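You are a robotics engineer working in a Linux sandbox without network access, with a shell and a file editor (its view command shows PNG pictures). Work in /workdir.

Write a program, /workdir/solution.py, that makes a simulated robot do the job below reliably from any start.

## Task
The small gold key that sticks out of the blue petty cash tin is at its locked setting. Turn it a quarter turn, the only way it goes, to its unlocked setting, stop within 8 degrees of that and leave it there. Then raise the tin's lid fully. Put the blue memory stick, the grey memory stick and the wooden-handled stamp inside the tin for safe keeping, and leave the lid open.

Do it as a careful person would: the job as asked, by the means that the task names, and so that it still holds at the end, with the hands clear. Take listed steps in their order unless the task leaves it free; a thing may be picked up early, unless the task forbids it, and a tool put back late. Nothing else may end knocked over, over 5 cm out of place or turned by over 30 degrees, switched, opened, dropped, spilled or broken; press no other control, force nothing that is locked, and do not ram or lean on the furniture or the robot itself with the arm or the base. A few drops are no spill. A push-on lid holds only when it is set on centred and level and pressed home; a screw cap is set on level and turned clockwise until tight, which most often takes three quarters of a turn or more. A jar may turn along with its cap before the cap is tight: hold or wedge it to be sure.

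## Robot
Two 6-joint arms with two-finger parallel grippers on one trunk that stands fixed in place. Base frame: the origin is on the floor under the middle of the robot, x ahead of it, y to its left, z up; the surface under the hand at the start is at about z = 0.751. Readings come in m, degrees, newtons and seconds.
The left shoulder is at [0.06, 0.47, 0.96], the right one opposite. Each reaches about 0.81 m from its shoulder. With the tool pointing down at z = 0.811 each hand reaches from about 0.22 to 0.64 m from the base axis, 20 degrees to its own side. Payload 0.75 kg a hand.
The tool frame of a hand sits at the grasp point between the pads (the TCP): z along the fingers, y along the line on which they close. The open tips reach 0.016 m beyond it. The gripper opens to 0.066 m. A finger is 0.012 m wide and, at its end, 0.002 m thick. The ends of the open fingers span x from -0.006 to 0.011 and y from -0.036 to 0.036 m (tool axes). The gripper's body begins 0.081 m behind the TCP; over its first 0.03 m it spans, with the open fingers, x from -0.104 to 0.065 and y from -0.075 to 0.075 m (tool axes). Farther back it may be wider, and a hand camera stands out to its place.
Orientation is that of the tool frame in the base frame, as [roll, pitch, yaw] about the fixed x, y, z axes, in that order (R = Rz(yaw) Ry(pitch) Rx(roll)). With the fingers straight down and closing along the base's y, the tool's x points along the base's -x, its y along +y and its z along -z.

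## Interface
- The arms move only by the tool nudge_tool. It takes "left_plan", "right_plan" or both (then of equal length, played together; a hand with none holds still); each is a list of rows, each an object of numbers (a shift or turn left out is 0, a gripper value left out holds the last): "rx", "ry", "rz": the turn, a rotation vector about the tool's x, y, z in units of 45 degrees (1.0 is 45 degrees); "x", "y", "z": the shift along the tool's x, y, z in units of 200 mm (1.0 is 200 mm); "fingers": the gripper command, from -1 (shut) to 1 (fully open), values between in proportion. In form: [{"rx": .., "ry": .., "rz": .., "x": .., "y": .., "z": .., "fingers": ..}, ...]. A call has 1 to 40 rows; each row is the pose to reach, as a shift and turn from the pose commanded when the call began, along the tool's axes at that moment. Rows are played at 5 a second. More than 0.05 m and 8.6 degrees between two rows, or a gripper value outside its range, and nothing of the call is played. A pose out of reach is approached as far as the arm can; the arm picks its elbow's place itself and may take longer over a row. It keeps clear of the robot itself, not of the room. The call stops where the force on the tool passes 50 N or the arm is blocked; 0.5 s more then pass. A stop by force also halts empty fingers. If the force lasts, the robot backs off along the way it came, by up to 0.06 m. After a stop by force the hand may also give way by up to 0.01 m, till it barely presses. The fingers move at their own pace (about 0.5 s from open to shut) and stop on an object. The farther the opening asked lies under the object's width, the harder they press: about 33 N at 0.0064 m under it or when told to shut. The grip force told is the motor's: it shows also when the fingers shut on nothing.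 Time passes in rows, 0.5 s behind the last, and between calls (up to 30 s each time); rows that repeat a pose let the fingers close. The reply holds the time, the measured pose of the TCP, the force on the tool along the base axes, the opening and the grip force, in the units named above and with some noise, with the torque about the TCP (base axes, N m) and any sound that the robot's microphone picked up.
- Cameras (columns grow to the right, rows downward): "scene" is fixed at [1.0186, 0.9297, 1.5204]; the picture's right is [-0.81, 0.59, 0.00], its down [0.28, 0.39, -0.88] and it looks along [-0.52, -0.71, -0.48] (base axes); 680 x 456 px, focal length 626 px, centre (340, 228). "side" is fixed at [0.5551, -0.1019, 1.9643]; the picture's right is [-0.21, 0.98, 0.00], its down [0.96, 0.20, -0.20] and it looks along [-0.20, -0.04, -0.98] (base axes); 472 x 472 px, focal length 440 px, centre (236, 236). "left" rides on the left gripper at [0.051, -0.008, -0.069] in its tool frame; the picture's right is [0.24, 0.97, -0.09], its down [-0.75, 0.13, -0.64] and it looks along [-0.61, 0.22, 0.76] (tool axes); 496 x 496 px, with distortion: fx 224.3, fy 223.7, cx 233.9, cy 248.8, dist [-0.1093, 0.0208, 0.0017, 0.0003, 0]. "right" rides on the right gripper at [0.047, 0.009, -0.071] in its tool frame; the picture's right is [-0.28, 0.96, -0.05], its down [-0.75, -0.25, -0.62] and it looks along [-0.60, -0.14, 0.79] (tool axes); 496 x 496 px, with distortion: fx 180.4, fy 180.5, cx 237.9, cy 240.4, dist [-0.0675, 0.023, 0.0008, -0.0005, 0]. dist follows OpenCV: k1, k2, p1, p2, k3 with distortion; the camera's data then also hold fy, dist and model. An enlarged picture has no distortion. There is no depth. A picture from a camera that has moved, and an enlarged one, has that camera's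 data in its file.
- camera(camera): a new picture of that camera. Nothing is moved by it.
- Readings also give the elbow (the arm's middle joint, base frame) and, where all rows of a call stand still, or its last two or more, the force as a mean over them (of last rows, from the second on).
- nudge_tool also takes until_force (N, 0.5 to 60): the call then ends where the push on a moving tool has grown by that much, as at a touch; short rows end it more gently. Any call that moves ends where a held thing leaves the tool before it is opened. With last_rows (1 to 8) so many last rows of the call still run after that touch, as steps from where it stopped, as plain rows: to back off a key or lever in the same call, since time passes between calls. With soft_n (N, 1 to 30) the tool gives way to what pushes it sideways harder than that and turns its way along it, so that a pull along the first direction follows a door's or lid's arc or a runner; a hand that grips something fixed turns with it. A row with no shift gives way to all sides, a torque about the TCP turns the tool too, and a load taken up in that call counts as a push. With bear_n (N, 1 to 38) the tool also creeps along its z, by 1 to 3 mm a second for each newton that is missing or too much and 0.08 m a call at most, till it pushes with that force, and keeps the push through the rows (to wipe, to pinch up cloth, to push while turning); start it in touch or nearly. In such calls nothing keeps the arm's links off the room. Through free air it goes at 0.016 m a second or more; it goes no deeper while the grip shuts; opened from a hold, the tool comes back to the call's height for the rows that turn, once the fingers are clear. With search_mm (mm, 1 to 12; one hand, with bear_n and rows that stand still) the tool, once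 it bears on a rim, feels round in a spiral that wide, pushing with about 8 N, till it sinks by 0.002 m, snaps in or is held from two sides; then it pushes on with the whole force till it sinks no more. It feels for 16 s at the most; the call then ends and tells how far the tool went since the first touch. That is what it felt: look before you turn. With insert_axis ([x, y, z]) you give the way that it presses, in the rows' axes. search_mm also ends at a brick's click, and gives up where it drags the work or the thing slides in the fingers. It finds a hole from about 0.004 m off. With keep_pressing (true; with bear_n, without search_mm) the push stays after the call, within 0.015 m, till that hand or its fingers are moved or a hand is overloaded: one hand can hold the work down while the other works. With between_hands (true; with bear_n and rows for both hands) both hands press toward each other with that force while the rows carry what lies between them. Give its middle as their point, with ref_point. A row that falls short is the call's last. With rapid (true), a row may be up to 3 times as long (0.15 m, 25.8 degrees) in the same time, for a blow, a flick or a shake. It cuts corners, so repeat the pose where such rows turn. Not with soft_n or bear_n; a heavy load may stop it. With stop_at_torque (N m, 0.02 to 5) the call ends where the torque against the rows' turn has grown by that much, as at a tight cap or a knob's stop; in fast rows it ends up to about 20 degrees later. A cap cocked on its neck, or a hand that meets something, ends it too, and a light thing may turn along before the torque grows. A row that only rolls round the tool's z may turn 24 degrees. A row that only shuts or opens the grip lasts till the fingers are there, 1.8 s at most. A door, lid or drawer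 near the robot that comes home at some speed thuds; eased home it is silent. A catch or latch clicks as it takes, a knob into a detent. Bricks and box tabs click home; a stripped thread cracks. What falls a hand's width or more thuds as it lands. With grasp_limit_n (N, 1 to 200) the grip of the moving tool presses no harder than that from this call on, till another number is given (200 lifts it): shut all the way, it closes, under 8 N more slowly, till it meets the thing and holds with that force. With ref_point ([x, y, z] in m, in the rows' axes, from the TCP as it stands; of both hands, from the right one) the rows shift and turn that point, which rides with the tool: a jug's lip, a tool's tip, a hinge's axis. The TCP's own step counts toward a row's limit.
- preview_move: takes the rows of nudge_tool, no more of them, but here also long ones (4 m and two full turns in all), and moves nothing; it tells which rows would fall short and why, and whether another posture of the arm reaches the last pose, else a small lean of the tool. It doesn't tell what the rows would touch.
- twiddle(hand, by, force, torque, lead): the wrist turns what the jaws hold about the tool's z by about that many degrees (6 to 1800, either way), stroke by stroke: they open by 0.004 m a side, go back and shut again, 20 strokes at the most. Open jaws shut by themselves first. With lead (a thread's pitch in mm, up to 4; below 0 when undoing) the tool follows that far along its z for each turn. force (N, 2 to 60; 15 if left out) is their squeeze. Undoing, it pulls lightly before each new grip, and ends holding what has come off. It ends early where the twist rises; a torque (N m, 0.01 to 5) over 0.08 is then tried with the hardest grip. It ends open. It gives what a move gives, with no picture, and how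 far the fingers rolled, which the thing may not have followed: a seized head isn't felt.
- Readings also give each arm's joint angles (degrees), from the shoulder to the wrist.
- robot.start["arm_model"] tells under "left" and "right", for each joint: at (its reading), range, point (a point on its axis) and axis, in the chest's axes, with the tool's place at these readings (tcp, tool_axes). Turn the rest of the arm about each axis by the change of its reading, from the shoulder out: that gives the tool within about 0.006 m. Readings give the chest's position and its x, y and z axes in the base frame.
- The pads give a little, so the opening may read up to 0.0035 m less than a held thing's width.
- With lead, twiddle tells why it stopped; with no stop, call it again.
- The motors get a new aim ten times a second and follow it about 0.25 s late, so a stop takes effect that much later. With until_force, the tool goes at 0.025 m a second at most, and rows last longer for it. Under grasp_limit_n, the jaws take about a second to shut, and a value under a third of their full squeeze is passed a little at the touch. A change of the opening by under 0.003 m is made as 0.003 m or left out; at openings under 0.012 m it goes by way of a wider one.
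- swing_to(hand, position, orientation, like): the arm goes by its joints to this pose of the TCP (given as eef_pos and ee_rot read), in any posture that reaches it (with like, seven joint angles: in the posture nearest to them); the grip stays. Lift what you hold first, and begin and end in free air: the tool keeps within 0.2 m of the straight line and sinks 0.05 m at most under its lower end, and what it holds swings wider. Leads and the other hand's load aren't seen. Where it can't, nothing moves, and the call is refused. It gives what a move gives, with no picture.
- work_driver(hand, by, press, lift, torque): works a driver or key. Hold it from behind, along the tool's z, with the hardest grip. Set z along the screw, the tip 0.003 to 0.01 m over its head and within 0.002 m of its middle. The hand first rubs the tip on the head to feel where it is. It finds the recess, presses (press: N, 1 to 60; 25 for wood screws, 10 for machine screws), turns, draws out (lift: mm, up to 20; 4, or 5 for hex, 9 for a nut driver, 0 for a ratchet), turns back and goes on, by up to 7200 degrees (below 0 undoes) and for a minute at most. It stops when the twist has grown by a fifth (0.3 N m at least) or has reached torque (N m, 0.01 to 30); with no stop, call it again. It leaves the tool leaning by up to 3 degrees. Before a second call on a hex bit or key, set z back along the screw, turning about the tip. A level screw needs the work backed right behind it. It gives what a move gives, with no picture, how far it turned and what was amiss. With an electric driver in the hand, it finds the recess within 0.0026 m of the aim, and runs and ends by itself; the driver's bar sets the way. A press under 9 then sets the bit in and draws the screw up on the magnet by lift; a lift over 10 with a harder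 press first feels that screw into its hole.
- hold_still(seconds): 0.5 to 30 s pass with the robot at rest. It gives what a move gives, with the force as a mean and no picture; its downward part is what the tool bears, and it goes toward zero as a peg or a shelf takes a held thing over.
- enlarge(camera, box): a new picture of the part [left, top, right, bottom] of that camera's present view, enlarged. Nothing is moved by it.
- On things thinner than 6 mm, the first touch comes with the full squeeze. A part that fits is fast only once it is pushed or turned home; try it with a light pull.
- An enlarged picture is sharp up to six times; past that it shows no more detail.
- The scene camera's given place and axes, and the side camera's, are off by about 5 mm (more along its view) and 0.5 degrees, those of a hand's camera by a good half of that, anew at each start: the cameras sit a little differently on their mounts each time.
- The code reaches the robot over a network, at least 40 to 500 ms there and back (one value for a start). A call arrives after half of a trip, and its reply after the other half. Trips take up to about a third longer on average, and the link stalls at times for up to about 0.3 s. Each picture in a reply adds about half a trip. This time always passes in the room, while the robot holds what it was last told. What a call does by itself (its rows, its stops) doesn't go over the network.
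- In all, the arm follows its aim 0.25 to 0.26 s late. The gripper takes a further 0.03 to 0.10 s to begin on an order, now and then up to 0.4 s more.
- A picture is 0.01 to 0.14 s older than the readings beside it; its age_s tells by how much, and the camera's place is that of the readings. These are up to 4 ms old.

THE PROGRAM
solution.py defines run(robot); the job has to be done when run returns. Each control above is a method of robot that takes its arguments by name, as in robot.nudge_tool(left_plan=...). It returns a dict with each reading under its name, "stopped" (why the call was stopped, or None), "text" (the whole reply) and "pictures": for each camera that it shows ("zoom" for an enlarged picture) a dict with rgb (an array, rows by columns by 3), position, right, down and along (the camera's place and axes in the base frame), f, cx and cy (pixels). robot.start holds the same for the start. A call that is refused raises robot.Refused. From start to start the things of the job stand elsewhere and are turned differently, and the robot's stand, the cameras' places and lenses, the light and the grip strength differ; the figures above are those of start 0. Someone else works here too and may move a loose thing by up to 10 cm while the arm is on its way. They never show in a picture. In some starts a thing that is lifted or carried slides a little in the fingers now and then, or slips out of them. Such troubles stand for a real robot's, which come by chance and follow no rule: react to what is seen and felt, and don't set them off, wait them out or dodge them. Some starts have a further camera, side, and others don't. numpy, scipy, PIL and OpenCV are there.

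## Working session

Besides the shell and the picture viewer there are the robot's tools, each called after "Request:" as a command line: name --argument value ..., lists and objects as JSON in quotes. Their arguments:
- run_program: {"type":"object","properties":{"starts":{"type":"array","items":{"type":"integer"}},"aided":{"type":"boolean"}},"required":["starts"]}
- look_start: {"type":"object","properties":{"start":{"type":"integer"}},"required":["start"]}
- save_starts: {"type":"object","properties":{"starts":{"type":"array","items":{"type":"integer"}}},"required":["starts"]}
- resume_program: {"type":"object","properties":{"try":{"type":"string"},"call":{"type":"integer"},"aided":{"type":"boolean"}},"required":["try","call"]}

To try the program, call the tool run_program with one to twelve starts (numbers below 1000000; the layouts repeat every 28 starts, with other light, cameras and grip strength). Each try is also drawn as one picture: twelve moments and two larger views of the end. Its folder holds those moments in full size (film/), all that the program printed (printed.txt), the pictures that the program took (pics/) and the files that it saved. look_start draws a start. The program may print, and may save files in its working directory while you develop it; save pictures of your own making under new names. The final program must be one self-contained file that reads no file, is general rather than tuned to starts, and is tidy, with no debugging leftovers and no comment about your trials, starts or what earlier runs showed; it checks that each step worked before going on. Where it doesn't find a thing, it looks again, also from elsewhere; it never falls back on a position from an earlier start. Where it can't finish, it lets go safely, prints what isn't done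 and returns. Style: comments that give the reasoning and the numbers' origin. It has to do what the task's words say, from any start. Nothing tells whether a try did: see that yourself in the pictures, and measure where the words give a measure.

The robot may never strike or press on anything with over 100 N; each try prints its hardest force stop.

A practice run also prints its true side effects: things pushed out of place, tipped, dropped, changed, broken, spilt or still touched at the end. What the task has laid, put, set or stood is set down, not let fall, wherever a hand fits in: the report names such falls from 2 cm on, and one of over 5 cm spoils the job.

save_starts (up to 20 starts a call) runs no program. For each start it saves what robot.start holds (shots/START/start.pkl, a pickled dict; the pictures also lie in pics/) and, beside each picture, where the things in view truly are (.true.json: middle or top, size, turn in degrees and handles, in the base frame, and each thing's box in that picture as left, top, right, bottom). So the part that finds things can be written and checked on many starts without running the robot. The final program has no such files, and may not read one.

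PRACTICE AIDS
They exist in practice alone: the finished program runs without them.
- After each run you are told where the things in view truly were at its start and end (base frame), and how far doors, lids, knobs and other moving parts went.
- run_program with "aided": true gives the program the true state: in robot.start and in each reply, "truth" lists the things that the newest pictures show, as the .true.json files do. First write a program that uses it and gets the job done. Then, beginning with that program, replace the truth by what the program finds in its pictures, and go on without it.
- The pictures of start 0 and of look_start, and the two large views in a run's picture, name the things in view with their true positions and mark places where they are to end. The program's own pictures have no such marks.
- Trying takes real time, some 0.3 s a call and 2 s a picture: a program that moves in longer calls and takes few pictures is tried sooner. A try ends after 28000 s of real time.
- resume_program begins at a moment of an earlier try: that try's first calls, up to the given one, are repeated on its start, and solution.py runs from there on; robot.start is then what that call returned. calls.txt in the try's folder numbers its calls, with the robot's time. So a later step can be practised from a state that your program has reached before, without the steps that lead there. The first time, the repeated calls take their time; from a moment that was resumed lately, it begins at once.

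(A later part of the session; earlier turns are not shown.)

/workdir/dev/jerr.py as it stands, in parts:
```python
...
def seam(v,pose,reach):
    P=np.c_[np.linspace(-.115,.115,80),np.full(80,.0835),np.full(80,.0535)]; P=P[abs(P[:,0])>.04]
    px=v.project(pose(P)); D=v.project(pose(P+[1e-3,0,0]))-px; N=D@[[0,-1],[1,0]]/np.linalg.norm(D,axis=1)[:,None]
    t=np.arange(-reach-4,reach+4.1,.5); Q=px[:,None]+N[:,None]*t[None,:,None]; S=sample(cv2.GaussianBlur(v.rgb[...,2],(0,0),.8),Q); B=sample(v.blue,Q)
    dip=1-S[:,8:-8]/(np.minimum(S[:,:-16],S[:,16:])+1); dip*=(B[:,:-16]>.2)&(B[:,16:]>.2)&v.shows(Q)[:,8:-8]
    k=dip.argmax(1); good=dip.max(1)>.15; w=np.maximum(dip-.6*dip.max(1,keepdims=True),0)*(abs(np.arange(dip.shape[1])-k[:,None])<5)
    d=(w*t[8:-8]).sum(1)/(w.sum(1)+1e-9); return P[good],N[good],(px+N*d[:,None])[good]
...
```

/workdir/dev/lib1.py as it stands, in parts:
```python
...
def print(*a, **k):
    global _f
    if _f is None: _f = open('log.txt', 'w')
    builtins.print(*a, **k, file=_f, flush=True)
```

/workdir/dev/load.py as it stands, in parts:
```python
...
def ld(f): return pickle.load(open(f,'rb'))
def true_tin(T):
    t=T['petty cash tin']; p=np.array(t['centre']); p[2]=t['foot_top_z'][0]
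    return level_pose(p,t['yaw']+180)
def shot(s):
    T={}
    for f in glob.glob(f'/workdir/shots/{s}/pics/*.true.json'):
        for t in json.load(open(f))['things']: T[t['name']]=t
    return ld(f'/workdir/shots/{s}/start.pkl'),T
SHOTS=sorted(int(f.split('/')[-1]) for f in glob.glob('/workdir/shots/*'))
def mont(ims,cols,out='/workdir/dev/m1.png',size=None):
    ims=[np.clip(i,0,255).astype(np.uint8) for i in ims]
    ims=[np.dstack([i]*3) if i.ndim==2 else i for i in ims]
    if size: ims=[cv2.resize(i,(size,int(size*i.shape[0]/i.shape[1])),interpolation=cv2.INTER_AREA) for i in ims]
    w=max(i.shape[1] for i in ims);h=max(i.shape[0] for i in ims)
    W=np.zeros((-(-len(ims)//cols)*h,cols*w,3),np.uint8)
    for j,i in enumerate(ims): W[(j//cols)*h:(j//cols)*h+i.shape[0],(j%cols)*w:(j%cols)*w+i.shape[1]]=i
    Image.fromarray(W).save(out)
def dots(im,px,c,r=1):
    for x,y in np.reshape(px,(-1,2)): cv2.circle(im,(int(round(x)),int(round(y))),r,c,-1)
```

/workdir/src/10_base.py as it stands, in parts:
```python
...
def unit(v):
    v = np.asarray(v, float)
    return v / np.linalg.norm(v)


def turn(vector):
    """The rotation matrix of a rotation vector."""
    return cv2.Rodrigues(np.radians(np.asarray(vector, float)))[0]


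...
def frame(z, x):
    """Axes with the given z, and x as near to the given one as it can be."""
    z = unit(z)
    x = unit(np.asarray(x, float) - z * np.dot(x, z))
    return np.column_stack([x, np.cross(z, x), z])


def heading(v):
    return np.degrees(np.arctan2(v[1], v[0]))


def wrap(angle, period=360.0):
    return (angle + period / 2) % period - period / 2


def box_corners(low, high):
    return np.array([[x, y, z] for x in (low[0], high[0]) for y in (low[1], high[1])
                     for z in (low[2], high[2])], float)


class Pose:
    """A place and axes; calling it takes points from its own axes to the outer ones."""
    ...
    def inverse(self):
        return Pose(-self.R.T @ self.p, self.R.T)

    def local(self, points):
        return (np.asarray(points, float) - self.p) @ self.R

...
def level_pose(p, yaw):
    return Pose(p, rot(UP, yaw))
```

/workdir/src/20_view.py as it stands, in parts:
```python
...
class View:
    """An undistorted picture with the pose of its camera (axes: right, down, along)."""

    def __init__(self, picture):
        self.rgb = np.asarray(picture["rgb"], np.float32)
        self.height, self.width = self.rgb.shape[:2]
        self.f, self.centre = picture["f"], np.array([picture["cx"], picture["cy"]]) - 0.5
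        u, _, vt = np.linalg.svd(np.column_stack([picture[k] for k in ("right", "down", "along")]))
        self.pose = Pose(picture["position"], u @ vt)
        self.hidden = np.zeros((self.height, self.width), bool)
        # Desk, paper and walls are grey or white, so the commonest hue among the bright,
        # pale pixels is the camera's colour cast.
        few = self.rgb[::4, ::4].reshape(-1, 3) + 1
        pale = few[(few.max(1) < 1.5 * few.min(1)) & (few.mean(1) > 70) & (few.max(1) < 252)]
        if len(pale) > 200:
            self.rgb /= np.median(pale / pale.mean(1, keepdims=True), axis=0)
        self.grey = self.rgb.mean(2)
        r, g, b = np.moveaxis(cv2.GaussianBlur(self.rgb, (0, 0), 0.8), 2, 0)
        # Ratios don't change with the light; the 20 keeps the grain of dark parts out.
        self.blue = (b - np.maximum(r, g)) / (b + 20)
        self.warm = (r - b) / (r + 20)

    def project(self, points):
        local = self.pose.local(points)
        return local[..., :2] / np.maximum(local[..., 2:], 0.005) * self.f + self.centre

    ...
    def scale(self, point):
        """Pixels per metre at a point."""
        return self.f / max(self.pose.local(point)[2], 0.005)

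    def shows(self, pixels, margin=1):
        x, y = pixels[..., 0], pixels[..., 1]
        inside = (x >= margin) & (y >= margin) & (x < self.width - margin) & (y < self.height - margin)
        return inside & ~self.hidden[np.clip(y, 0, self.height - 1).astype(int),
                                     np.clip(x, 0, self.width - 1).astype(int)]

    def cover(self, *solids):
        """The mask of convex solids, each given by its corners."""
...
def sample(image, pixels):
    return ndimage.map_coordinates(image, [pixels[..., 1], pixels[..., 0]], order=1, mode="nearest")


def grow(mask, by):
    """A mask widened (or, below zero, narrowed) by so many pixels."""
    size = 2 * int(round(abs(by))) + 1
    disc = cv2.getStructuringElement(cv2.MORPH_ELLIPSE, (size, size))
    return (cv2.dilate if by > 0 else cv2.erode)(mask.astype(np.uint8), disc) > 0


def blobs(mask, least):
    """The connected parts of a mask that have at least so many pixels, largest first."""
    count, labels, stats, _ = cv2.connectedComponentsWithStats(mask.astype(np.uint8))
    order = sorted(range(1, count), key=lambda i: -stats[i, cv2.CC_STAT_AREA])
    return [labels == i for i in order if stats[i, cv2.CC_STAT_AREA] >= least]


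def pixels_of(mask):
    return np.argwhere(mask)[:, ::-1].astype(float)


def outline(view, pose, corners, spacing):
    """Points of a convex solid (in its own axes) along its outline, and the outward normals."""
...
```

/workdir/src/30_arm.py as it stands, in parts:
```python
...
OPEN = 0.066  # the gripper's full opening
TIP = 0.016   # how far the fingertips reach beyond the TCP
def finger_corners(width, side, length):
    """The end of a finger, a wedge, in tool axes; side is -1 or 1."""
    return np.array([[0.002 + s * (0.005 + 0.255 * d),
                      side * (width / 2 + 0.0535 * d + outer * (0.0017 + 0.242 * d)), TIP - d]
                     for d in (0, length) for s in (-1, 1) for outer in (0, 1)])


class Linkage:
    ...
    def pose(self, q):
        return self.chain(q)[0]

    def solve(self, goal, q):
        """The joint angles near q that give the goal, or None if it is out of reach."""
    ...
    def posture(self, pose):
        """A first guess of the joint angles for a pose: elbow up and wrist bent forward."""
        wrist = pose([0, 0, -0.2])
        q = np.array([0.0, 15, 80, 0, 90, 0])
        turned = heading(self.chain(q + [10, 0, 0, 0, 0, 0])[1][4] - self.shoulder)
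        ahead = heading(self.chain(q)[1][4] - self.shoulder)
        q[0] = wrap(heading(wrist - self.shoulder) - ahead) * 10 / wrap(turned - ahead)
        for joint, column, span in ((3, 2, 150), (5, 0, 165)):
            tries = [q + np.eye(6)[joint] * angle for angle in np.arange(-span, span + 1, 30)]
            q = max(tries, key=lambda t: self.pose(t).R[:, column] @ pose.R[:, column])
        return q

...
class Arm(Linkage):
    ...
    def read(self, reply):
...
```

```bash
cd /workdir; python3 - <<'EOF'
f='src/30_arm.py'; s=open(f).read()
a=s.index("        wrist = pose([0, 0, -0.2])\n"); b=s.index("        for joint, column, span")
s=s[:a]+"        wrist = pose([0, 0, -0.2])\n        q = np.array([heading(wrist - self.shoulder) * self.axes[0][2], 15, 80, 0, 90, 0])\n"+s[b:]
open(f,'w').write(s)
EOF
cat >> src/20_view.py <<'EOF'
def best_on_lines(score, steps, least):
    """Where the score peaks along each search line, nearer peaks first, and on which lines it does."""
    best = np.argmax(score * np.exp(-(steps / steps[-1]) ** 2), axis=1)
    peak = np.take_along_axis(score, best[:, None], 1)
    weight = np.maximum(score - 0.6 * peak, 0) * (np.abs(steps - steps[best, None]) < 2.1)
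    return weight @ steps / (weight.sum(1) + 1e-9), peak[:, 0] > least


def jacobian(function, x, steps):
    base = function(x)
    return np.stack([(function(x + d) - base) / d.sum() for d in np.diag(steps)], -1)


EOF
cat > src/40_tin.py <<'EOF'
# ---------------------------------------------------------------- the tin
# Its axes: the origin in the middle of its foot, x along the hinge, y toward the key, z up.

def tin_shell(*levels):
    """Corners of a stack of rounded rectangles, each given as (height, inset from the rim)."""
    arc = np.radians([0, 30, 60, 90])
    return np.array([[sx * (0.1175 - inset + 0.0075 * np.cos(a)), sy * (0.0765 - inset + 0.0075 * np.sin(a)), z]
                     for z, inset in levels for sx in (-1, 1) for sy in (-1, 1) for a in arc])


HALF_LENGTH, HALF_DEPTH, RIM = 0.125, 0.084, 0.0535
HINGE = np.array([0, -0.0865, 0.054])
LOCK = np.array([0, 0.084, 0.033])
CIRCLE = np.array([[np.cos(a), np.sin(a)] for a in np.radians(np.arange(0, 360, 20))])
BODY, LID, KEY = 0, 1, 2
BLUE_PARTS = [(BODY, tin_shell((0, 0.0077), (0.004, 0.0057), (RIM, 0))),
              (LID, tin_shell((RIM, 0), (0.075, 0.0025), (0.077, 0.004), (0.081, 0.0125))),
              (LID, box_corners([-0.033, 0.083, 0.0565], [0.033, 0.0915, 0.0635]))]
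METAL_PARTS = [(BODY, LOCK + [[0.0085 * c, y, 0.0085 * s] for c, s in CIRCLE for y in (-0.002, 0.002)]),
               (KEY, LOCK + [[x, 0.0175 + 0.011 * c, 0.011 * s] for c, s in CIRCLE for x in (-0.001, 0.001)])]


class Belief:
    """A Kalman filter over the tin's pose and the errors of the arm and the cameras.

    The joint readings put a level hand up to 3 cm from where it is. The tin is a large target
    of known shape, so every picture of it also calibrates the arm.
    """

    JOINTS, TIN, SIZE, LID_ANGLE, KEY_ANGLE = slice(0, 6), slice(6, 10), 10, 11, 12
    CAMERA = {"hand": slice(13, 19), "scene": slice(19, 25), "side": slice(25, 31)}
    SPREAD = np.r_[1.5, 1, 1, 2.5, 1.5, 1.5, [0.03] * 3, 6, 0.01, 0.1, 0.1,
                   [0.003] * 3, [0.3] * 3, ([0.006] * 3 + [0.5] * 3) * 2]

    def __init__(self):
        self.x = np.zeros(len(self.SPREAD))
        self.cov = np.diag(self.SPREAD ** 2)

    def copy(self):
        twin = Belief()
        twin.x, twin.cov = self.x.copy(), self.cov.copy()
        return twin

    def loosen(self, part, by):
        """Note that a part of the state may have changed by about so much."""
        extra = np.zeros(len(self.x))
        extra[part] = by
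        self.cov = self.cov + np.diag(extra ** 2)

    def forget_tin(self, place):
        """Begin anew with the tin at about (x, y, z, yaw)."""
        self.x[self.TIN] = place
        self.loosen(self.TIN, self.SPREAD[self.TIN])

    @property
    def tin(self):
        return level_pose(self.x[6:9], self.x[9])

    def placed(self, points, part=BODY, x=None):
        """Points of a part of the tin, given as with lid shut and key upright, in the base frame."""
        x = self.x if x is None else x
        points, part = np.asarray(points, float), np.asarray(part)[..., None]
        on_lid = HINGE + (points - HINGE) @ turn([x[self.LID_ANGLE], 0, 0]).T
        on_key = LOCK + (points - LOCK) @ turn([0, x[self.KEY_ANGLE], 0]).T
        points = np.where(part == LID, on_lid, np.where(part == KEY, on_key, points))
        return level_pose(x[6:9], x[9])(points * (1 + x[self.SIZE]))

    def set_camera(self, view, x=None):
        """Give the view its camera's true pose."""
        x = self.x if x is None else x
        error = x[self.CAMERA[view.kind]]
        view.pose = Pose(view.mount.p + error[:3], turn(error[3:]) @ view.mount.R)
        if view.kind == "hand":
            view.tool = view.arm.pose(view.read_q + x[self.JOINTS])
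            view.pose = view.tool * view.pose
        return view

    def refine(self, x, misfit, tolerance):
        """The state and covariance that best fit both this belief and a misfit (in pixels)."""
        prior = np.linalg.inv(self.cov / np.outer(self.SPREAD, self.SPREAD))
        for _ in range(2):
            base, J = misfit(x), jacobian(misfit, x, self.SPREAD * 0.01) * self.SPREAD
            step = np.zeros(len(x))
            for _ in range(5):
                # Neighbouring edge points share their errors, so all together count as 25.
                weight = min(1, 25 / len(base)) / (tolerance ** 2 + (base + J @ step) ** 2)
                normal = prior + J.T @ (J * weight[:, None])
                step = -np.linalg.solve(normal, prior @ ((x - self.x) / self.SPREAD) + J.T @ (weight * base))
            x = x + step * self.SPREAD
        return x, np.linalg.inv(normal) * np.outer(self.SPREAD, self.SPREAD)

    def match(self, view, find_edges, reach):
        """Fit a model to the edges in a view, coarse to fine.

        Gives the belief that follows, and the share of the model's edge that was found.
        """
        fitted = self.copy()
        for reach in [*np.geomspace(max(reach, 4), 4, 6), 3]:
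            points, normals, found, sought = find_edges(self.set_camera(view, fitted.x), fitted, reach)
            if len(found) < 20:
                return self, 0.0

            def misfit(x):
                return np.sum((self.set_camera(view, x).project(points(x)) - found) * normals, axis=1)
            fitted.x, fitted.cov = self.refine(fitted.x, misfit, reach / 8)
        return fitted, np.sum(np.abs(misfit(fitted.x)) < 1.2) / sought


def tin_edges(view, belief, reach):
    """Look across the tin's expected outlines for where the blue ends, and for the lid's seam."""
    def solids(parts):
        return [view.cover(belief.placed(corners, part)) for part, corners in parts]
    blue, metal = solids(BLUE_PARTS), solids(METAL_PARTS)
    seen = np.any(blue, axis=0) & (view.blue > 0.12)
    level = np.median(view.blue[seen]) if seen.any() else 0.3
    excess = cv2.GaussianBlur(view.rgb[..., 2] - view.rgb[..., :2].max(2), (0, 0), 0.8)
    steps = np.arange(-int(reach) - 4, int(reach) + 4.1, 0.5)
    eye = belief.tin.local(view.pose.p)
    rows, sought = [], 0

    def seek(part, points, normals, seam=False):
        nonlocal sought
        pixels = view.project(belief.placed(points, part))
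        lines = pixels[:, None] + normals[:, None] * steps[:, None]
        hue, shown = sample(view.blue, lines) / level, view.shows(lines)
        usable = shown[:, :-16] & shown[:, 16:]
        if seam:
            light = sample(view.rgb[..., 2], lines)
            score = 1 - light[:, 8:-8] / (np.minimum(light[:, :-16], light[:, 16:]) + 1)
            usable &= (hue[:, :-16] > 0.5) & (hue[:, 16:] > 0.5)
        else:
            along = sample(excess, lines)
            score = (along[:, 6:-10] - along[:, 10:-6]) / (np.abs(along[:, 2:-14]) + 15)
            usable &= (hue[:, 2:-14] > 0.5) & (hue[:, 14:-2] < 0.35)
        offset, good = best_on_lines(score * usable, steps[8:-8], 0.2)
        sought += view.shows(pixels, 4).sum()
        rows.append(np.c_[points, np.full(len(points), part), normals, pixels + normals * offset[:, None]][good])

    def covered(masks, pixels):
        return np.any([sample(mask.view(np.uint8), pixels) > 0 for mask in masks], axis=0)

    for i, (part, corners) in enumerate(BLUE_PARTS + METAL_PARTS):
        points, normals = outline(view, lambda p: belief.placed(p, part), corners, 4 if i < 3 else 2)
        beside = view.project(belief.placed(points, part)) + 2 * normals
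        if i < len(blue):
            free = ~covered(blue[:i] + blue[i + 1:] + metal, beside)
            seek(part, points[free], normals[free])
        elif eye[1] > HALF_DEPTH:
            free = covered(blue, beside) & ~covered(metal, beside)
            seek(part, points[free], -normals[free])
    if belief.x[belief.LID_ANGLE] < 0.5:
        run = np.linspace(0.04, 0.115, 20)  # the lip hides the middle of the seam
        for axis, half in ((0, HALF_LENGTH), (1, HALF_DEPTH)):
            if abs(eye[axis]) > half + 0.3 * abs(eye[2] - RIM) and (axis == 0 or eye[1] > 0):
                points = np.tile([0, 0, RIM], (40, 1))
                points[:, axis] = np.sign(eye[axis]) * (half - 0.0005)
                points[:, 1 - axis] = np.r_[-run[::-1], run] if axis else np.linspace(-0.07, 0.07, 40)
                ends = view.project(belief.placed(points[[0, -1]]))
                seek(BODY, points, np.tile(unit(ends[1] - ends[0]) @ [[0, -1], [1, 0]], (40, 1)), seam=True)
    rows = np.vstack(rows)
    return (lambda x: belief.placed(rows[:, :3], rows[:, 3], x)), rows[:, 4:6], rows[:, 6:], max(sought, 1)


def finger_edges(view, belief, reach):
    """Look across the expected outlines of the open fingertips for where the dark ends."""
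    light = cv2.GaussianBlur(view.rgb.max(2), (0, 0), 0.8)
    steps = np.arange(-int(reach) - 2, int(reach) + 2.1, 0.5)
    points, normals = np.hstack([outline(view, view.tool, finger_corners(OPEN, side, 0.035), 3)
                                 for side in (-1, 1)])
    real = points[:, 2] > TIP - 0.03  # where the model is cut off there is no edge
    points, normals = points[real], normals[real]
    pixels = view.project(view.tool(points))
    along = sample(light, pixels[:, None] + normals[:, None] * steps[:, None])
    offset, good = best_on_lines((along[:, 6:-2] - along[:, 2:-6]) / (along[:, :-8] + 40), steps[4:-4], 0.15)
    found = pixels + normals * offset[:, None]
    return (lambda x: view.tool(points[good])), normals[good], found[good], len(points)


def tin_guesses(view, height=None):
    """Rough places (x, y, z, yaw) of the shut tin: those whose outline best covers a blue patch."""
    shape = np.vstack([corners for _, corners in BLUE_PARTS[:2]])
    middle = np.array([0, 0, 0.04])
    guesses = []
    for blob in blobs(grow(grow(view.blue > 0.17, 2), -3), 300)[:3]:
        blob = ndimage.binary_fill_holes(grow(blob, 1))
        ray = view.ray(pixels_of(blob).mean(0))
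        for yaw in range(0, 180, 12):
            depth = 0.8 if height is None else (height + middle[2] - view.pose.p[2]) / min(ray[2], -0.05)
            for _ in range(3 if height is None else 1):
                place = view.pose.p + ray * depth - middle
                mask = view.cover(level_pose(place, yaw)(shape)) & ~view.hidden
                depth *= np.sqrt((mask.sum() + 1) / blob.sum())
            if 0.6 < place[2] < 1.15 and 0 < place[0] < 1.1 and abs(place[1]) < 1.2:  # on the desk
                guesses.append(((mask & blob).sum() / (mask | blob).sum() * blob.sum() ** 0.2, [*place, yaw]))
    return [np.array(place) for _, place in sorted(guesses, reverse=True)[:5]]


EOF
python3 - <<'EOF'
f='/workdir/src/20_view.py'; s=open(f).read()
s=s.replace('''    def __init__(self, picture):
        self.rgb = np.asarray(picture["rgb"], np.float32)''','''    def __init__(self, picture, kind, arm=None):
        self.kind, self.arm = kind, arm
        self.rgb = np.array(picture["rgb"], np.float32)''')
s=s.replace('''        self.pose = Pose(picture["position"], u @ vt)
        self.hidden = np.zeros((self.height, self.width), bool)
''','''        self.pose = self.mount = Pose(picture["position"], u @ vt)
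        if kind == "hand":
            self.read_q, self.opening, self.tool = arm.read_q, arm.width, arm.reading
            self.mount = arm.reading.inverse() * self.pose
        self.hidden = np.zeros((self.height, self.width), bool)
''')
open(f,'w').write(s)
EOF
cat >> dev/load.py <<'EOF'
class FakeArm(Linkage):
    def __init__(s,d):
        super().__init__(ld('/workdir/shots/0/start.pkl'),d['cam']); s.reading=Pose(d['p'],d['R']); s.read_q=s.solve(s.reading,d['q']); s.width=d['w']
def view_of(d):
    return View(d['pic'],'hand',FakeArm(d)) if d['cam'] in('left','right') else View(d['pic'],d['cam'])
def draw_tin(v,b,reach=3):
    b.set_camera(v); im=v.rgb.copy(); im[v.hidden]*=[1,.6,.6]
    for part,c in BLUE_PARTS+METAL_PARTS:
        cv2.polylines(im,[cv2.convexHull(np.clip(v.project(b.placed(c,part)),-1e4,1e4).astype(np.float32)).round().astype(np.int32)],True,(255,255,0),1)
    dots(im,tin_edges(v,b,reach)[2],(255,0,0),1); return im
EOF
cat > dev/t_scene.py <<'EOF'
exec(open('/workdir/dev/load.py').read())
for s in SHOTS:
    st,T=shot(s); t=true_tin(T); o=[]
    for cam in('scene','side'):
        t0=time.time(); v=View(st['pictures'][cam],cam); res=[]
        for g in tin_guesses(v):
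            b=Belief(); b.forget_tin(g); res.append(b.match(v,tin_edges,0.03*v.scale(g[:3])))
            if res[-1][1]>0.7: break
        if not res: o.append('none'); continue
        b,q=max(res,key=lambda r:r[1])
        o.append(f"{len(res)} {q:.2f} {((b.tin.p-t.p)*1000).round(0)} {wrap(b.x[9]-heading(t.R[:,0]),180):.1f} {time.time()-t0:.1f}s")
    print(s,' | '.join(o))
EOF
time python3 dev/t_scene.py | sed 's/  */ /g'
```

```text
0 5 0.70 [ -3. 5. -10.] -0.9 0.8s | 1 0.94 [ 4. -8. 7.] -0.2 0.2s
1 5 0.69 [-2. -3. -2.] -0.2 0.8s | 1 0.80 [-1. -1. -3.] 0.0 0.1s
2 5 0.70 [ 1. 1. -3.] -0.9 0.8s | 1 0.93 [ 2. -5. 2.] -0.3 0.1s
3 1 0.85 [-0. -5. -1.] 0.5 0.2s | 1 0.82 [-4. 1. 3.] 0.3 0.1s
4 5 0.60 [11. -8. 5.] 0.4 0.8s | 1 0.90 [6. 1. 7.] -0.1 0.2s
5 5 0.68 [-6. -7. 5.] -0.3 0.8s | 1 0.94 [-7. -6. 5.] -0.3 0.2s
6 1 0.77 [1. 5. 3.] 0.3 0.2s | 1 0.94 [-5. -8. -2.] -0.1 0.2s
7 1 0.74 [-10. 1. -2.] -0.4 0.2s | 1 0.87 [ 6. 2. -7.] 0.2 0.2s
8 1 0.95 [ 3. -6. -8.] -0.5 0.2s | 1 0.95 [-7. -2. 2.] -0.3 0.1s
9 1 0.85 [ 0. -2. -1.] -0.3 0.2s | 1 0.93 [13. 3. 7.] 0.1 0.1s
10 1 0.81 [-0. 8. -8.] 0.5 0.2s | 1 0.93 [-8. -4. 3.] 0.7 0.2s
11 5 0.64 [ 7. -4. -4.] -0.7 0.8s | 1 0.95 [-5. -6. -1.] -0.4 0.1s
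12 5 0.56 [4. 1. 4.] 0.8 0.8s | 1 0.78 [2. 0. 1.] 0.3 0.1s
13 5 0.65 [ 5. 9. -19.] 1.9 0.7s | 1 0.88 [1. 3. 7.] 0.1 0.1s
14 3 0.72 [ 5. -6. -2.] -0.2 0.5s | 1 0.84 [ 2. -4. 8.] 0.1 0.2s
15 1 0.70 [ 4. -5. 6.] 0.5 0.2s | 1 0.78 [ 9. -2. 4.] 0.6 0.2s
16 1 0.76 [ 4. -5. -2.] 0.2 0.2s | 1 0.79 [-5. -9. -3.] 0.4 0.1s
17 5 0.68 [-0. 0. -3.] -0.8 0.8s | 1 0.94 [-1. -3. 3.] 0.4 0.1s
18 1 0.80 [ 4. -8. 3.] 0.4 0.2s | 2 0.91 [ -1. -13. 13.] 0.1 0.3s
19 1 0.98 [-0. -5. 4.] -0.3 0.2s | 1 0.84 [ 1. 0. -0.] 0.0 0.1s
20 1 0.76 [ 1. -9. -7.] -0.4 0.2s | 1 0.94 [-1. 3. 5.] -0.2 0.1s
21 5 0.70 [0. 8. 4.] 0.5 0.8s | 1 0.86 [2. 0. 7.] 0.3 0.1s
22 5 0.64 [ -3. -10. 2.] 0.1 0.7s | 1 0.77 [5. 6. 4.] -0.1 0.1s
23 1 0.91 [ -7. -18. 0.] -0.0 0.2s | 1 0.92 [ 3. -10. 10.] -0.2 0.1s
24 1 0.76 [ 0. -2. -1.] 0.1 0.2s | 1 0.94 [-5. -4. -2.] 0.5 0.2s
25 1 0.76 [ -4. -10. -1.] -0.6 0.2s | 1 0.76 [ -6. -13. -4.] 0.2 0.1s
26 1 0.74 [ 1. 1. -6.] 0.1 0.2s | 1 0.94 [-0. -1. 8.] -0.0 0.2s
27 1 0.72 [-25. -20. -16.] 0.0 0.2s | 2 0.80 [ 4. -5. -10.] -0.5 0.3s
1000 1 0.77 [ 3. -2. -6.] -0.4 0.2s | 1 0.87 [-3. -2. -3.] -0.3 0.2s
1001 1 0.89 [-3. -3. -0.] 0.7 0.2s | 1 0.74 [-8. -2. -6.] 0.8 0.2s
1002 1 0.99 [-2. 3. 12.] -0.4 0.2s | 1 0.85 [-3. 0. 5.] -0.2 0.2s
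1003 1 0.91 [-3. -7. -4.] 0.0 0.2s | 1 0.84 [ 1. -7. -1.] -0.2 0.1s
1004 4 0.81 [-4. 1. 0.] -0.1 0.6s | 1 0.92 [-5. -0. 13.] 0.5 0.1s
1005 1 0.71 [-4. 3. 1.] 0.0 0.2s | 1 0.84 [-0. -2. 3.] -0.3 0.1s
1006 1 0.90 [ 6. -2. 1.] 0.2 0.2s | 1 0.87 [10. -3. 7.] 0.2 0.1s
1007 1 0.73 [ 6. -9. -3.] 0.3 0.2s | 1 0.76 [ 4. 5. -0.] 0.0 0.1s
1008 1 0.85 [-0. -2. 8.] -0.4 0.2s | 1 0.80 [-1. -5. 1.] -0.3 0.1s
1009 5 0.70 [-5. -6. -6.] -0.3 0.8s | 1 0.81 [-0. 0. 1.] 0.6 0.1s
1010 1 0.95 [-9. -8. -8.] -0.4 0.2s | 1 0.70 [ 1. 6. -0.] 0.3 0.2s
1011 1 0.95 [-2. -1. -1.] 0.6 0.2s | 1 0.79 [ 1. -2. -7.] 0.4 0.2s
1012 5 0.69 [ 8. -2. -1.] 0.2 0.8s | 1 0.90 [-8. 5. 1.] 0.2 0.2s
1013 5 0.70 [ 1. 9. -10.] -1.2 0.8s | 1 0.84 [-5. -2. 0.] -0.5 0.1s
real	0m24.616s
user	0m24.361s
sys	0m0.277s
```

```bash
cd /workdir; cat >> src/40_tin.py <<'EOF'
def hide_fingers(view):
    """Mark the part of a hand camera's view that the fingers fill."""
    def finger(side):
        bulge = [[x, side * (view.opening / 2 + 0.022), -0.045] for x in (-0.02, 0.026)]
        return view.tool(np.vstack([finger_corners(view.opening, side, 0.08), bulge]))
    view.hidden = grow(view.cover(finger(-1), finger(1)), 2)


EOF
cat > dev/t_chain.py <<'EOF'
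exec(open('/workdir/dev/load.py').read())
def chain(run,names=('h_start','h_survey','h_pre','h_key','h_lip'),ims=None,quiet=False):
    d=ld(run+'/s_tin.pkl'); t=true_tin(d['truth']); v=view_of(d)
    b=Belief(); b.forget_tin([*(t.p+[.005,-.005,.005]),heading(t.R[:,0])+1]); b,q=b.match(v,tin_edges,25)
    if not quiet: print(run[-2:],'scene',round(q,2))
    last=None
    for nm in names:
        try: d=ld(f'{run}/{nm}.pkl')
        except Exception: continue
        v=view_of(d); qf=0
        if last is not None: b.loosen(b.JOINTS,np.minimum(0.1+0.01*abs(v.read_q-last).max(),0.4))
        last=v.read_q
        if nm in('h_start','h_survey'): b,qf=b.match(v,finger_edges,22 if nm=='h_start' else 6)
        hide_fingers(b.set_camera(v)); before=b.tin.inverse()*v.tool
        C=BLUE_PARTS[0][1][::4]; J=jacobian(lambda x:b.set_camera(v,x).project(b.placed(LOCK,0,x)),b.x,b.SPREAD*.01); sg=np.sqrt(np.trace(J@b.cov@J.T))
        b2,q=b.match(v,tin_edges,min(3*sg+8,50))
        if q>0.4: b=b2
        b.set_camera(v); after=b.tin.inverse()*v.tool
        if not quiet: print(f'  {nm:9} f{qf:.2f} t{q:.2f} sg{sg:.0f} innov',((after.p-before.p)*1000).round(1),round(after.gap(before)[1],1),'dq',b.x[:6].round(1),'tin',((b.tin.p-t.p)*1000).round(0),round(wrap(b.x[9]-heading(t.R[:,0])),1),'size',round(b.x[10],3),'mt',(b.x[13:16]*1000).round(1))
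        if ims is not None: ims.append(draw_tin(v,b))
    return b,last
if __name__=='__main__':
    ims=[]
    for run in sorted(glob.glob('/workdir/runs/009_*')): chain(run,ims=ims if run[-2:] in sys.argv[1:] else None)
    mont([i for k,i in enumerate(ims) if k%5],4)
EOF
time python3 dev/t_chain.py 32 41 | sed 's/  */ /g'
```

```text
32 scene 0.88Traceback (most recent call last):
  File "/workdir/dev/t_chain.py", line 24, in <module>
    for run in sorted(glob.glob('/workdir/runs/009_*')): chain(run,ims=ims if run[-2:] in sys.argv[1:] else None)
                                                         ~~~~~^^^^^^^^^^^^^^^^^^^^^^^^^^^^^^^^^^^^^^^^^^^^^^^^^^^
  File "/workdir/dev/t_chain.py", line 13, in chain
    if nm in('h_start','h_survey'): b,qf=b.match(v,finger_edges,22 if nm=='h_start' else 6)
                                         ~~~~~~~^^^^^^^^^^^^^^^^^^^^^^^^^^^^^^^^^^^^^^^^^^^
  File "/workdir/src/40_tin.py", line 99, in match
    points, normals, found, sought = find_edges(self.set_camera(view, fitted.x), fitted, reach)
                                     ~~~~~~~~~~^^^^^^^^^^^^^^^^^^^^^^^^^^^^^^^^^^^^^^^^^^^^^^^^
  File "/workdir/src/40_tin.py", line 168, in finger_edges
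    points, normals = np.hstack([outline(view, view.tool, finger_corners(OPEN, side, 0.035), 3)
                      ~~~~~~~~~^^^^^^^^^^^^^^^^^^^^^^^^^^^^^^^^^^^^^^^^^^^^^^^^^^^^^^^^^^^^^^^^
                                 for side in (-1, 1)])
                                 ^^^^^^^^^^^^^^^^^^^^^
    arrs = atleast_1d(*tup)
    result = asanyarray(ary)
ValueError: setting an array element with a sequence. The requested array has an inhomogeneous shape after 2 dimensions. The detected shape was (2, 70) + inhomogeneous part.

real	0m0.526s
user	0m0.682s
sys	0m0.044s
```

View /workdir/dev/m1.png

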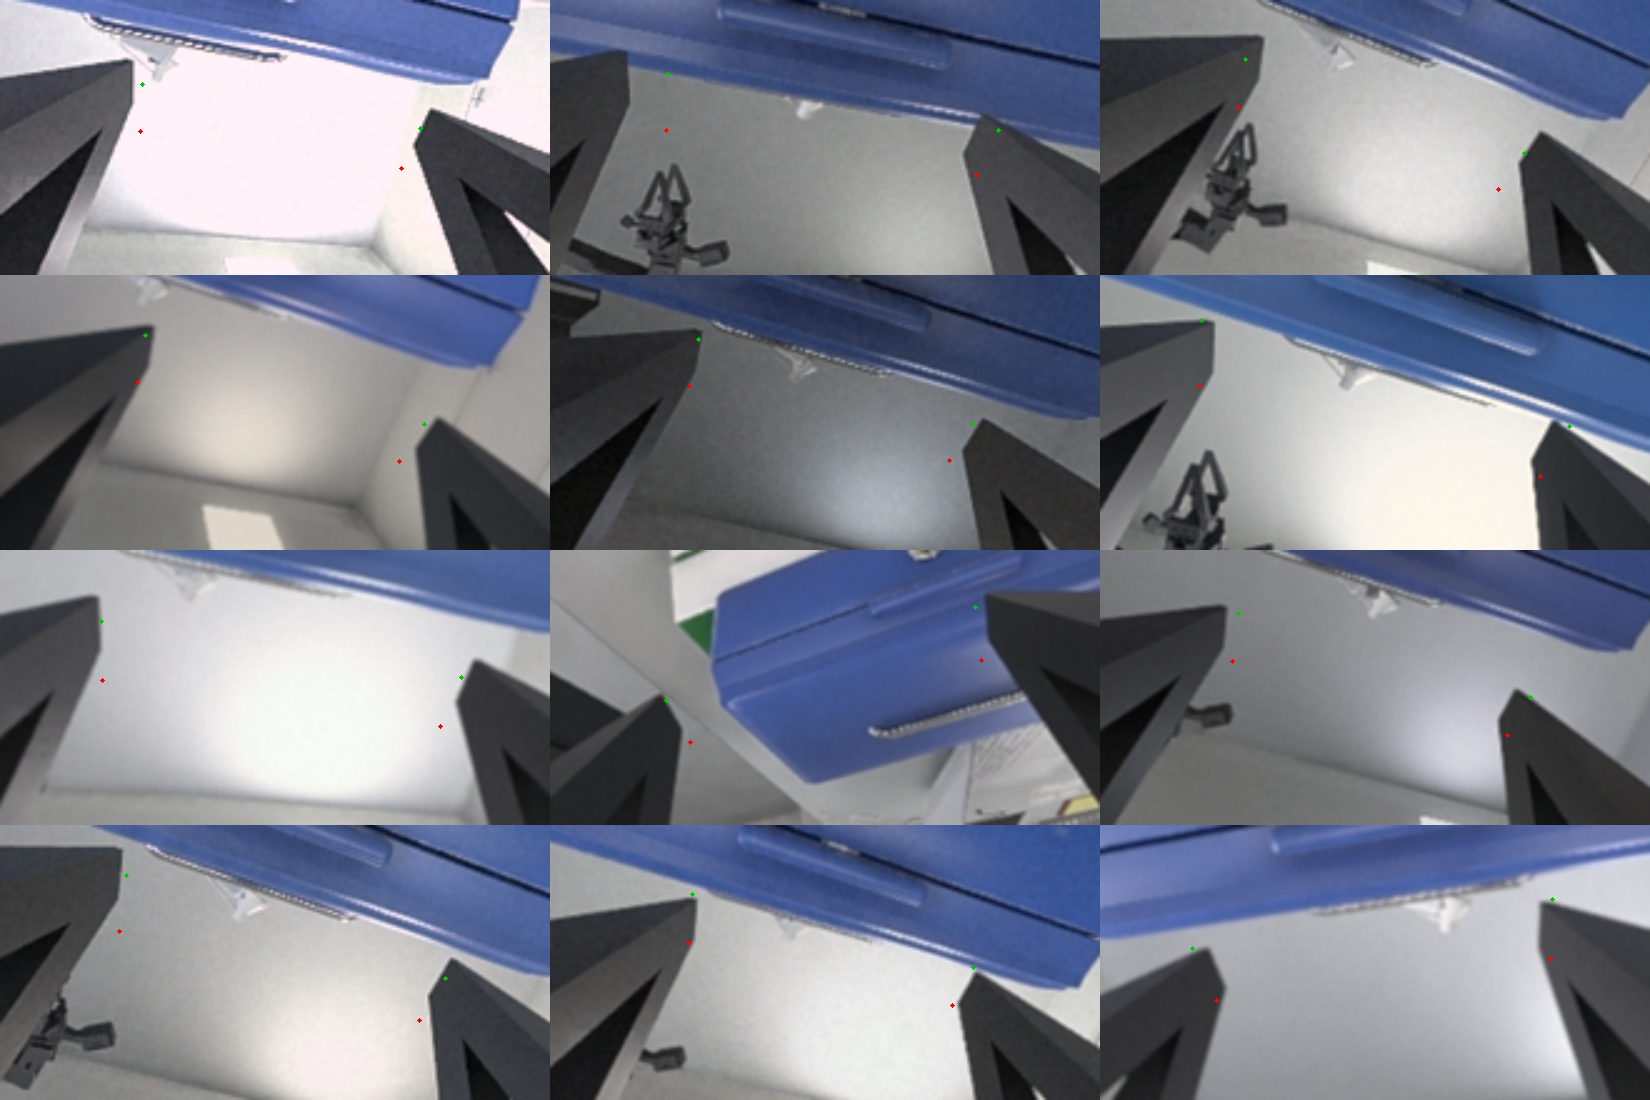

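```bash
cd /workdir; cat > dev/rep.py <<'EOF'
def rep(f,a,b,n=1):
    f='/workdir/src/'+f; s=open(f).read(); assert s.count(a)==n,(f,a,s.count(a)); open(f,'w').write(s.replace(a,b))
def cut(f,a,b,new):
    f='/workdir/src/'+f; s=open(f).read(); i=s.index(a); j=s.index(b,i+1) if b else len(s); open(f,'w').write(s[:i]+new+s[j:])
EOF
python3 - <<'EOF'
exec(open('/workdir/dev/rep.py').read())
rep('40_tin.py','''    points, normals = np.hstack([outline(view, view.tool, finger_corners(OPEN, side, 0.035), 3)
                                 for side in (-1, 1)])
''','''    both = [outline(view, view.tool, finger_corners(OPEN, side, 0.035), 3) for side in (-1, 1)]
    points, normals = map(np.vstack, zip(*both))
''')
EOF
time python3 dev/t_chain.py 32 41 | sed 's/  */ /g'
```

```text
32 scene 0.88
 h_start f1.00 t0.49 sg13 innov [-13.3 8.1 0.8] 2.9 dq [ 0.5 -0. 0.3 2.1 1.6 0.3] tin [-2. 10. 3.] -0.5 size -0.002 mt [-4.5 3. 3. ]
 h_survey f0.92 t0.57 sg5 innov [12.2 8.1 6.7] 1.6 dq [-1.1 -0.2 0. 3.3 1. -0.8] tin [ 1. -0. -0.] -0.3 size 0.004 mt [-4.5 2.9 3.1]
 h_pre f0.00 t0.86 sg17 innov [ 7.2 0.8 -1.6] 0.9 dq [-1.7 0.2 -0.3 3.8 0.8 -1.1] tin [ 1. -2. -1.] -0.3 size 0.003 mt [-4.6 2.9 3.1]
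 h_key f0.00 t0.89 sg10 innov [ 0.7 -1.9 -0.1] 0.3 dq [-1.6 0.3 -0.6 3.9 0.7 -0.8] tin [ 1. -2. 0.] -0.2 size 0.002 mt [-4.5 2.9 3.1]
 h_lip f0.00 t0.81 sg12 innov [-0.6 0.9 1.1] 0.5 dq [-1.6 -0. -0.5 3.5 0.7 -0.8] tin [ 0. -3. 1.] -0.2 size 0.002 mt [-4.6 2.5 3.2]
33 scene 0.84
 h_start f0.99 t0.52 sg20 innov [15.1 6.4 -0.7] 2.0 dq [ 0.5 0.5 0.1 -2.1 -0.2 -1.1] tin [ 0. -6. -2.] -0.5 size 0.006 mt [-2.7 6.7 2.2]
 h_survey f0.97 t0.71 sg6 innov [ 0.3 -7.3 0.5] 0.7 dq [ 1.4 0.5 0.1 -2.7 -0.3 0. ] tin [-1. -4. -2.] -0.5 size 0.004 mt [-2.7 6.5 2.2]
 h_pre f0.00 t0.84 sg10 innov [ 0.9 -0.2 1.3] 0.5 dq [ 1.2 0.3 0.2 -2.7 -0.5 -0.2] tin [-1. -2. -3.] -0.5 size 0.003 mt [-2.7 6.5 2.2]
 h_key f0.00 t0.46 sg7 innov [ 1.3 1.3 -0.5] 0.4 dq [ 1. 0.2 -0.3 -2.8 -0.1 0. ] tin [-1. -2. 1.] -0.5 size 0.002 mt [-2.7 6.5 2.2]
 h_lip f0.00 t0.79 sg10 innov [-0.9 -1.7 2. ] 0.2 dq [ 1.1 -0.2 0. -2.8 -0.2 0.3] tin [-1. -1. 1.] -0.5 size 0.001 mt [-2.6 6.6 2.2]
35 scene 0.87
 h_start f1.00 t0.92 sg15 innov [-5.6 -2.8 -0.4] 2.2 dq [-0. 0.2 0.3 1.4 1.3 0.3] tin [-4. 10. -4.] -0.3 size -0.002 mt [-2.6 -2. -3. ]
 h_survey f0.38 t0.68 sg5 innov [3.6 9.3 2.2] 1.5 dq [-1.7 0.1 0.2 2.1 0.7 -0.4] tin [ 1. 7. -4.] -0.1 size -0.005 mt [-2.5 -2.1 -3.1]
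 h_pre f0.00 t0.89 sg13 innov [ 0.5 4.8 -3.3] 1.2 dq [-1.8 0.5 0.5 2.4 0.3 -0.1] tin [ 2. 4. -5.] 0.0 size -0.004 mt [-2.5 -2.1 -3. ]
 h_key f0.00 t0.55 sg8 innov [ 0.8 -0.6 -0.4] 0.4 dq [-1.6 0.2 0.4 2.2 0. 0.5] tin [ 0. 3. -3.] 0.1 size -0.004 mt [-2.5 -2. -3.1]
 h_lip f0.00 t0.87 sg10 innov [-0.9 -0.5 1.5] 0.4 dq [-1.6 0.1 0.4 2.1 0.2 0.5] tin [ 0. 3. -3.] 0.1 size -0.005 mt [-2.5 -2.1 -3.1]
40 scene 0.87
 h_start f1.00 t0.78 sg16 innov [-11.6 -14.6 -4.9] 3.1 dq [0.1 0.4 0.1 3. 0.3 0.2] tin [-4. 7. 4.] -0.1 size -0.007 mt [-2.1 -0.4 0.2]
 h_survey f0.67 t0.68 sg6 innov [ 6. 7. 10.7] 1.9 dq [-1.1 0.7 -0.7 4.2 -0.5 -0.6] tin [ 3. -0. -2.] -0.0 size -0.001 mt [-2.1 -0.4 0.3]
 h_pre f0.00 t0.93 sg12 innov [4.1 2.4 0.1] 1.4 dq [-2.2 0.7 -0.7 4.5 -0.4 -1.5] tin [ 4. 1. -1.] -0.0 size -0.002 mt [-2.1 -0.4 0.3]
 h_key f0.00 t0.93 sg8 innov [ 1.2 -0.7 1.2] 0.8 dq [-2.2 0.8 -0.5 5.2 -0.3 -1.5] tin [ 2. 2. -2.] -0.0 size -0.003 mt [-2.2 -0.5 0.3]
 h_lip f0.00 t0.75 sg9 innov [-1.2 -0.8 0.6] 1.0 dq [-2. 0.4 -0.4 4.9 -0.8 -2. ] tin [ 2. 1. -3.] -0.1 size -0.003 mt [-2.1 -0.5 0.3]
41 scene 0.88
 h_start f1.00 t0.00 sg40 innov [0. 0. 0.] 0.0 dq [-0. 0. 0. -0. 0. -0.] tin [2. 5. 4.] -0.2 size 0.0 mt [-1.6 0.1 1.3]
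 h_survey f0.44 t0.65 sg17 innov [-2.1 8.1 4.6] 2.1 dq [ 0.3 -0.3 -0.1 -0.7 0.3 -1.5] tin [ 3. -2. 2.] -0.0 size 0.005 mt [-1.5 0. 1.1]
 h_pre f0.00 t0.87 sg12 innov [ 6.3 1.6 -1.3] 0.9 dq [-0.2 -0.2 -0.2 -0.2 0.2 -1.7] tin [ 2. -1. 4.] -0.1 size 0.003 mt [-1.6 0. 1.1]
 h_key f0.00 t0.46 sg8 innov [ 0.8 0. -0.6] 0.2 dq [-0.3 -0.1 -0.2 -0.1 0.2 -1.7] tin [ 2. -0. 4.] -0.1 size 0.002 mt [-1.6 0. 1.1]
 h_lip f0.00 t0.90 sg10 innov [-1. -0. 2.] 0.3 dq [-0.3 -0.5 0. -0.3 0.2 -1.7] tin [1. 0. 4.] -0.1 size 0.001 mt [-1.6 -0.1 1.1]
43 scene 0.88
 h_start f1.00 t0.67 sg22 innov [ 6.9 -5.3 -4.7] 1.6 dq [-0.6 0.7 0.2 0.8 0.1 0.5] tin [-13. -11. -2.] 0.4 size 0.002 mt [ 4.9 0.8 -7.5]
 h_survey f0.93 t0.60 sg7 innov [-10.3 -8.4 -1.3] 1.7 dq [ 0.8 0.4 0.6 -1. 0.1 1.3] tin [-8. -5. -1.] 0.2 size -0.002 mt [ 4.9 0.7 -7.4]
 h_pre f0.00 t0.89 sg14 innov [-4.9 -6.2 2.1] 0.8 dq [ 1.2 -0. 0.9 -1.4 0.1 1.1] tin [-8. -1. -3.] 0.1 size -0.004 mt [ 4.9 0.7 -7.4]
 h_key f0.00 t0.50 sg9 innov [0.1 0.2 0.1] 0.4 dq [ 1.1 0.1 0.5 -1.4 0.4 1.1] tin [-7. -1. -1.] 0.1 size -0.005 mt [ 4.9 0.6 -7.4]
 h_lip f0.00 t0.76 sg11 innov [-0.5 -0.1 1.2] 0.2 dq [ 1.1 -0.1 0.6 -1.5 0.5 1.3] tin [-7. -1. -1.] 0.1 size -0.006 mt [ 4.9 0.6 -7.4]
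45 scene 0.89
 h_start f0.99 t0.51 sg21 innov [2.8 3. 4.8] 1.7 dq [-0.5 0.1 0.1 1.6 0.8 0.1] tin [-2. -1. -5.] -0.2 size 0.005 mt [-3.6 0.4 2. ]
 h_survey f0.77 t0.67 sg6 innov [ 1.5 2.1 -1.2] 0.7 dq [-0.8 0.1 0.1 1.8 0.3 0.4] tin [-1. -3. -4.] -0.0 size 0.004 mt [-3.6 0.4 2.2]
 h_pre f0.00 t0.90 sg15 innov [-0.6 -1.4 -2.4] 0.6 dq [-0.8 0.2 0.5 1.9 -0.2 0.2] tin [-1. -0. -5.] -0.1 size 0.003 mt [-3.6 0.3 2.2]
 h_key f0.00 t0.53 sg10 innov [ 0.8 0.1 -0.5] 0.4 dq [-0.8 0.2 0.2 1.8 0.1 0.5] tin [-0. -1. -3.] -0.1 size 0.001 mt [-3.6 0.3 2.2]
 h_lip f0.00 t0.84 sg13 innov [-0.9 -0. 1.2] 0.4 dq [-0.8 -0.1 0.4 1.5 -0.1 0.6] tin [-1. -1. -3.] -0.0 size 0.001 mt [-3.6 0.2 2.2]
46 scene 0.79
 h_start f1.00 t0.70 sg15 innov [ 0.7 -1.2 1.4] 2.6 dq [-1. 0.3 0.2 -0.2 0.9 1. ] tin [ 3. -2. -1.] 0.4 size 0.002 mt [-1.9 -0.9 3.8]
 h_survey f0.80 t0.72 sg5 innov [-2. 6.6 -2.2] 0.5 dq [ 0. 0.4 -0. -0.2 0.7 2.1] tin [ 0. -0. 0.] 0.3 size 0.0 mt [-1.9 -0.8 3.8]
 h_pre f0.00 t0.84 sg3 innov [0.1 0.7 1.9] 0.3 dq [ 0.1 0.3 -0.1 -0.2 0.8 2.2] tin [-1. -1. 1.] 0.2 size 0.001 mt [-1.9 -0.8 3.8]
48 scene 0.79
 h_start f1.00 t0.64 sg15 innov [ 0.5 -1.9 -3.6] 1.8 dq [-0.5 0.3 0.2 1.9 -0. 0.1] tin [ 6. -3. -1.] 0.4 size 0.002 mt [ 1.3 2.9 -2.2]
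 h_survey f0.99 t0.73 sg5 innov [3.2 1.9 7.3] 0.9 dq [-0.6 0.1 0.1 2.6 0.1 0.6] tin [ 2. -6. -5.] 0.4 size 0.006 mt [ 1.3 2.7 -2. ]
 h_pre f0.00 t0.91 sg10 innov [ 2.5 0.1 -0.8] 1.0 dq [-1.2 -0. 0. 2.7 0.1 -0.1] tin [ 2. -1. -2.] 0.2 size 0.002 mt [ 1.4 2.7 -2. ]
 h_key f0.00 t0.62 sg7 innov [0.7 1.5 0.1] 0.3 dq [-1.3 -0.1 -0.3 2.5 0.4 0.2] tin [ 2. -2. -0.] 0.3 size 0.001 mt [ 1.4 2.7 -2. ]
 h_lip f0.00 t0.87 sg9 innov [-0.6 -1.9 0.7] 0.2 dq [-1.2 -0.3 -0.2 2.5 0.1 0.1] tin [ 2. -1. -0.] 0.3 size 0.001 mt [ 1.5 2.9 -1.9]
51 scene 0.82
 h_start f1.00 t0.63 sg18 innov [ -0.2 -11.6 0.2] 0.7 dq [ 0.2 0.3 -0.2 0.8 -0.4 0.8] tin [-1. 2. -1.] -0.0 size -0.002 mt [-3.4 1.4 -0.3]
 h_survey f0.53 t0.71 sg5 innov [ 0.6 5. -1. ] 0.7 dq [-0.3 0.3 -0.1 0.6 -0.9 0.5] tin [ 3. -1. -0.] -0.1 size -0.001 mt [-3.4 1.3 -0.2]
 h_pre f0.00 t0.90 sg12 innov [-1.2 0.1 -0. ] 1.0 dq [-0.5 0.1 0.4 0.6 -1.8 0. ] tin [ 5. 2. -3.] -0.1 size -0.0 mt [-3.4 1.2 -0.2]
 h_key f0.00 t0.44 sg8 innov [ 1.2 0.4 -0.1] 0.3 dq [-0.6 0.1 0.2 0.6 -1.6 0.2] tin [ 4. 2. -2.] -0.1 size -0.001 mt [-3.4 1.2 -0.2]
 h_lip f0.00 t0.85 sg10 innov [-0.9 -0.1 1.5] 0.4 dq [-0.5 -0.3 0.4 0.2 -1.6 0.4] tin [ 3. 2. -2.] -0.1 size -0.002 mt [-3.4 1. -0.2]
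54 scene 0.88
 h_start f1.00 t0.56 sg14 innov [0.2 3.2 6.8] 1.9 dq [-0.6 -0.6 -0.3 0.1 -0. 1.1] tin [2. 5. 2.] -0.4 size -0.001 mt [1.5 0. 0.3]
 h_survey f0.59 t0.64 sg5 innov [ 1. -1.2 -2.9] 0.7 dq [-0.3 -0.5 -0.4 -0.5 -0.5 1.6] tin [3. 5. 4.] -0.3 size -0.001 mt [ 1.3 -0.3 0.3]
 h_pre f0.00 t0.88 sg10 innov [-1.9 2.7 -4.7] 1.6 dq [-0.1 -0.1 0.3 -0.3 -1.3 2.2] tin [4. 1. 2.] -0.2 size 0.001 mt [ 1.3 -0.4 0.3]
 h_key f0.00 t0.51 sg7 innov [-0.1 -0.1 -1. ] 0.4 dq [-0.1 -0. 0.1 -0.3 -1. 2.3] tin [5. 1. 4.] -0.2 size -0.0 mt [ 1.4 -0.4 0.3]
 h_lip f0.00 t0.85 sg9 innov [-0.8 -0.8 1.6] 0.3 dq [-0. -0.4 0.3 -0.6 -1.2 2.5] tin [4. 2. 3.] -0.1 size -0.001 mt [ 1.4 -0.4 0.4]
55 scene 0.9
 h_start f0.92 t0.51 sg17 innov [-8.2 3. -1.8] 1.4 dq [-0.3 0.1 0.2 0.3 0.5 0.6] tin [-1. 7. -5.] -0.2 size -0.001 mt [ 4.8 0.4 -6.4]
 h_survey f0.96 t0.80 sg5 innov [-1. 5.9 -2.4] 0.2 dq [0.5 0.2 0.3 0.6 0.5 1.4] tin [-2. 7. -4.] -0.3 size -0.0 mt [ 4.9 0.4 -6.5]
 h_pre f0.00 t0.88 sg8 innov [ 3.1 3.6 -0.3] 0.7 dq [ 0.3 0.4 -0.6 0.7 1.3 0.8] tin [-4. 3. -1.] -0.2 size 0.001 mt [ 4.9 0.5 -6.5]
 h_key f0.00 t0.48 sg5 innov [ 0.9 0.3 -0.6] 0.2 dq [ 0.1 0.3 -0.8 0.5 1.5 0.4] tin [-4. 2. 2.] -0.2 size 0.0 mt [ 4.9 0.5 -6.5]
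 h_lip f0.00 t0.88 sg8 innov [-1.7 -0.3 1.2] 0.2 dq [ 0.3 -0. -0.2 0.5 1.6 0.6] tin [-4. 3. 2.] -0.2 size -0.001 mt [ 5. 0.7 -6.4]
real	0m18.137s
user	0m18.118s
sys	0m0.159s
```

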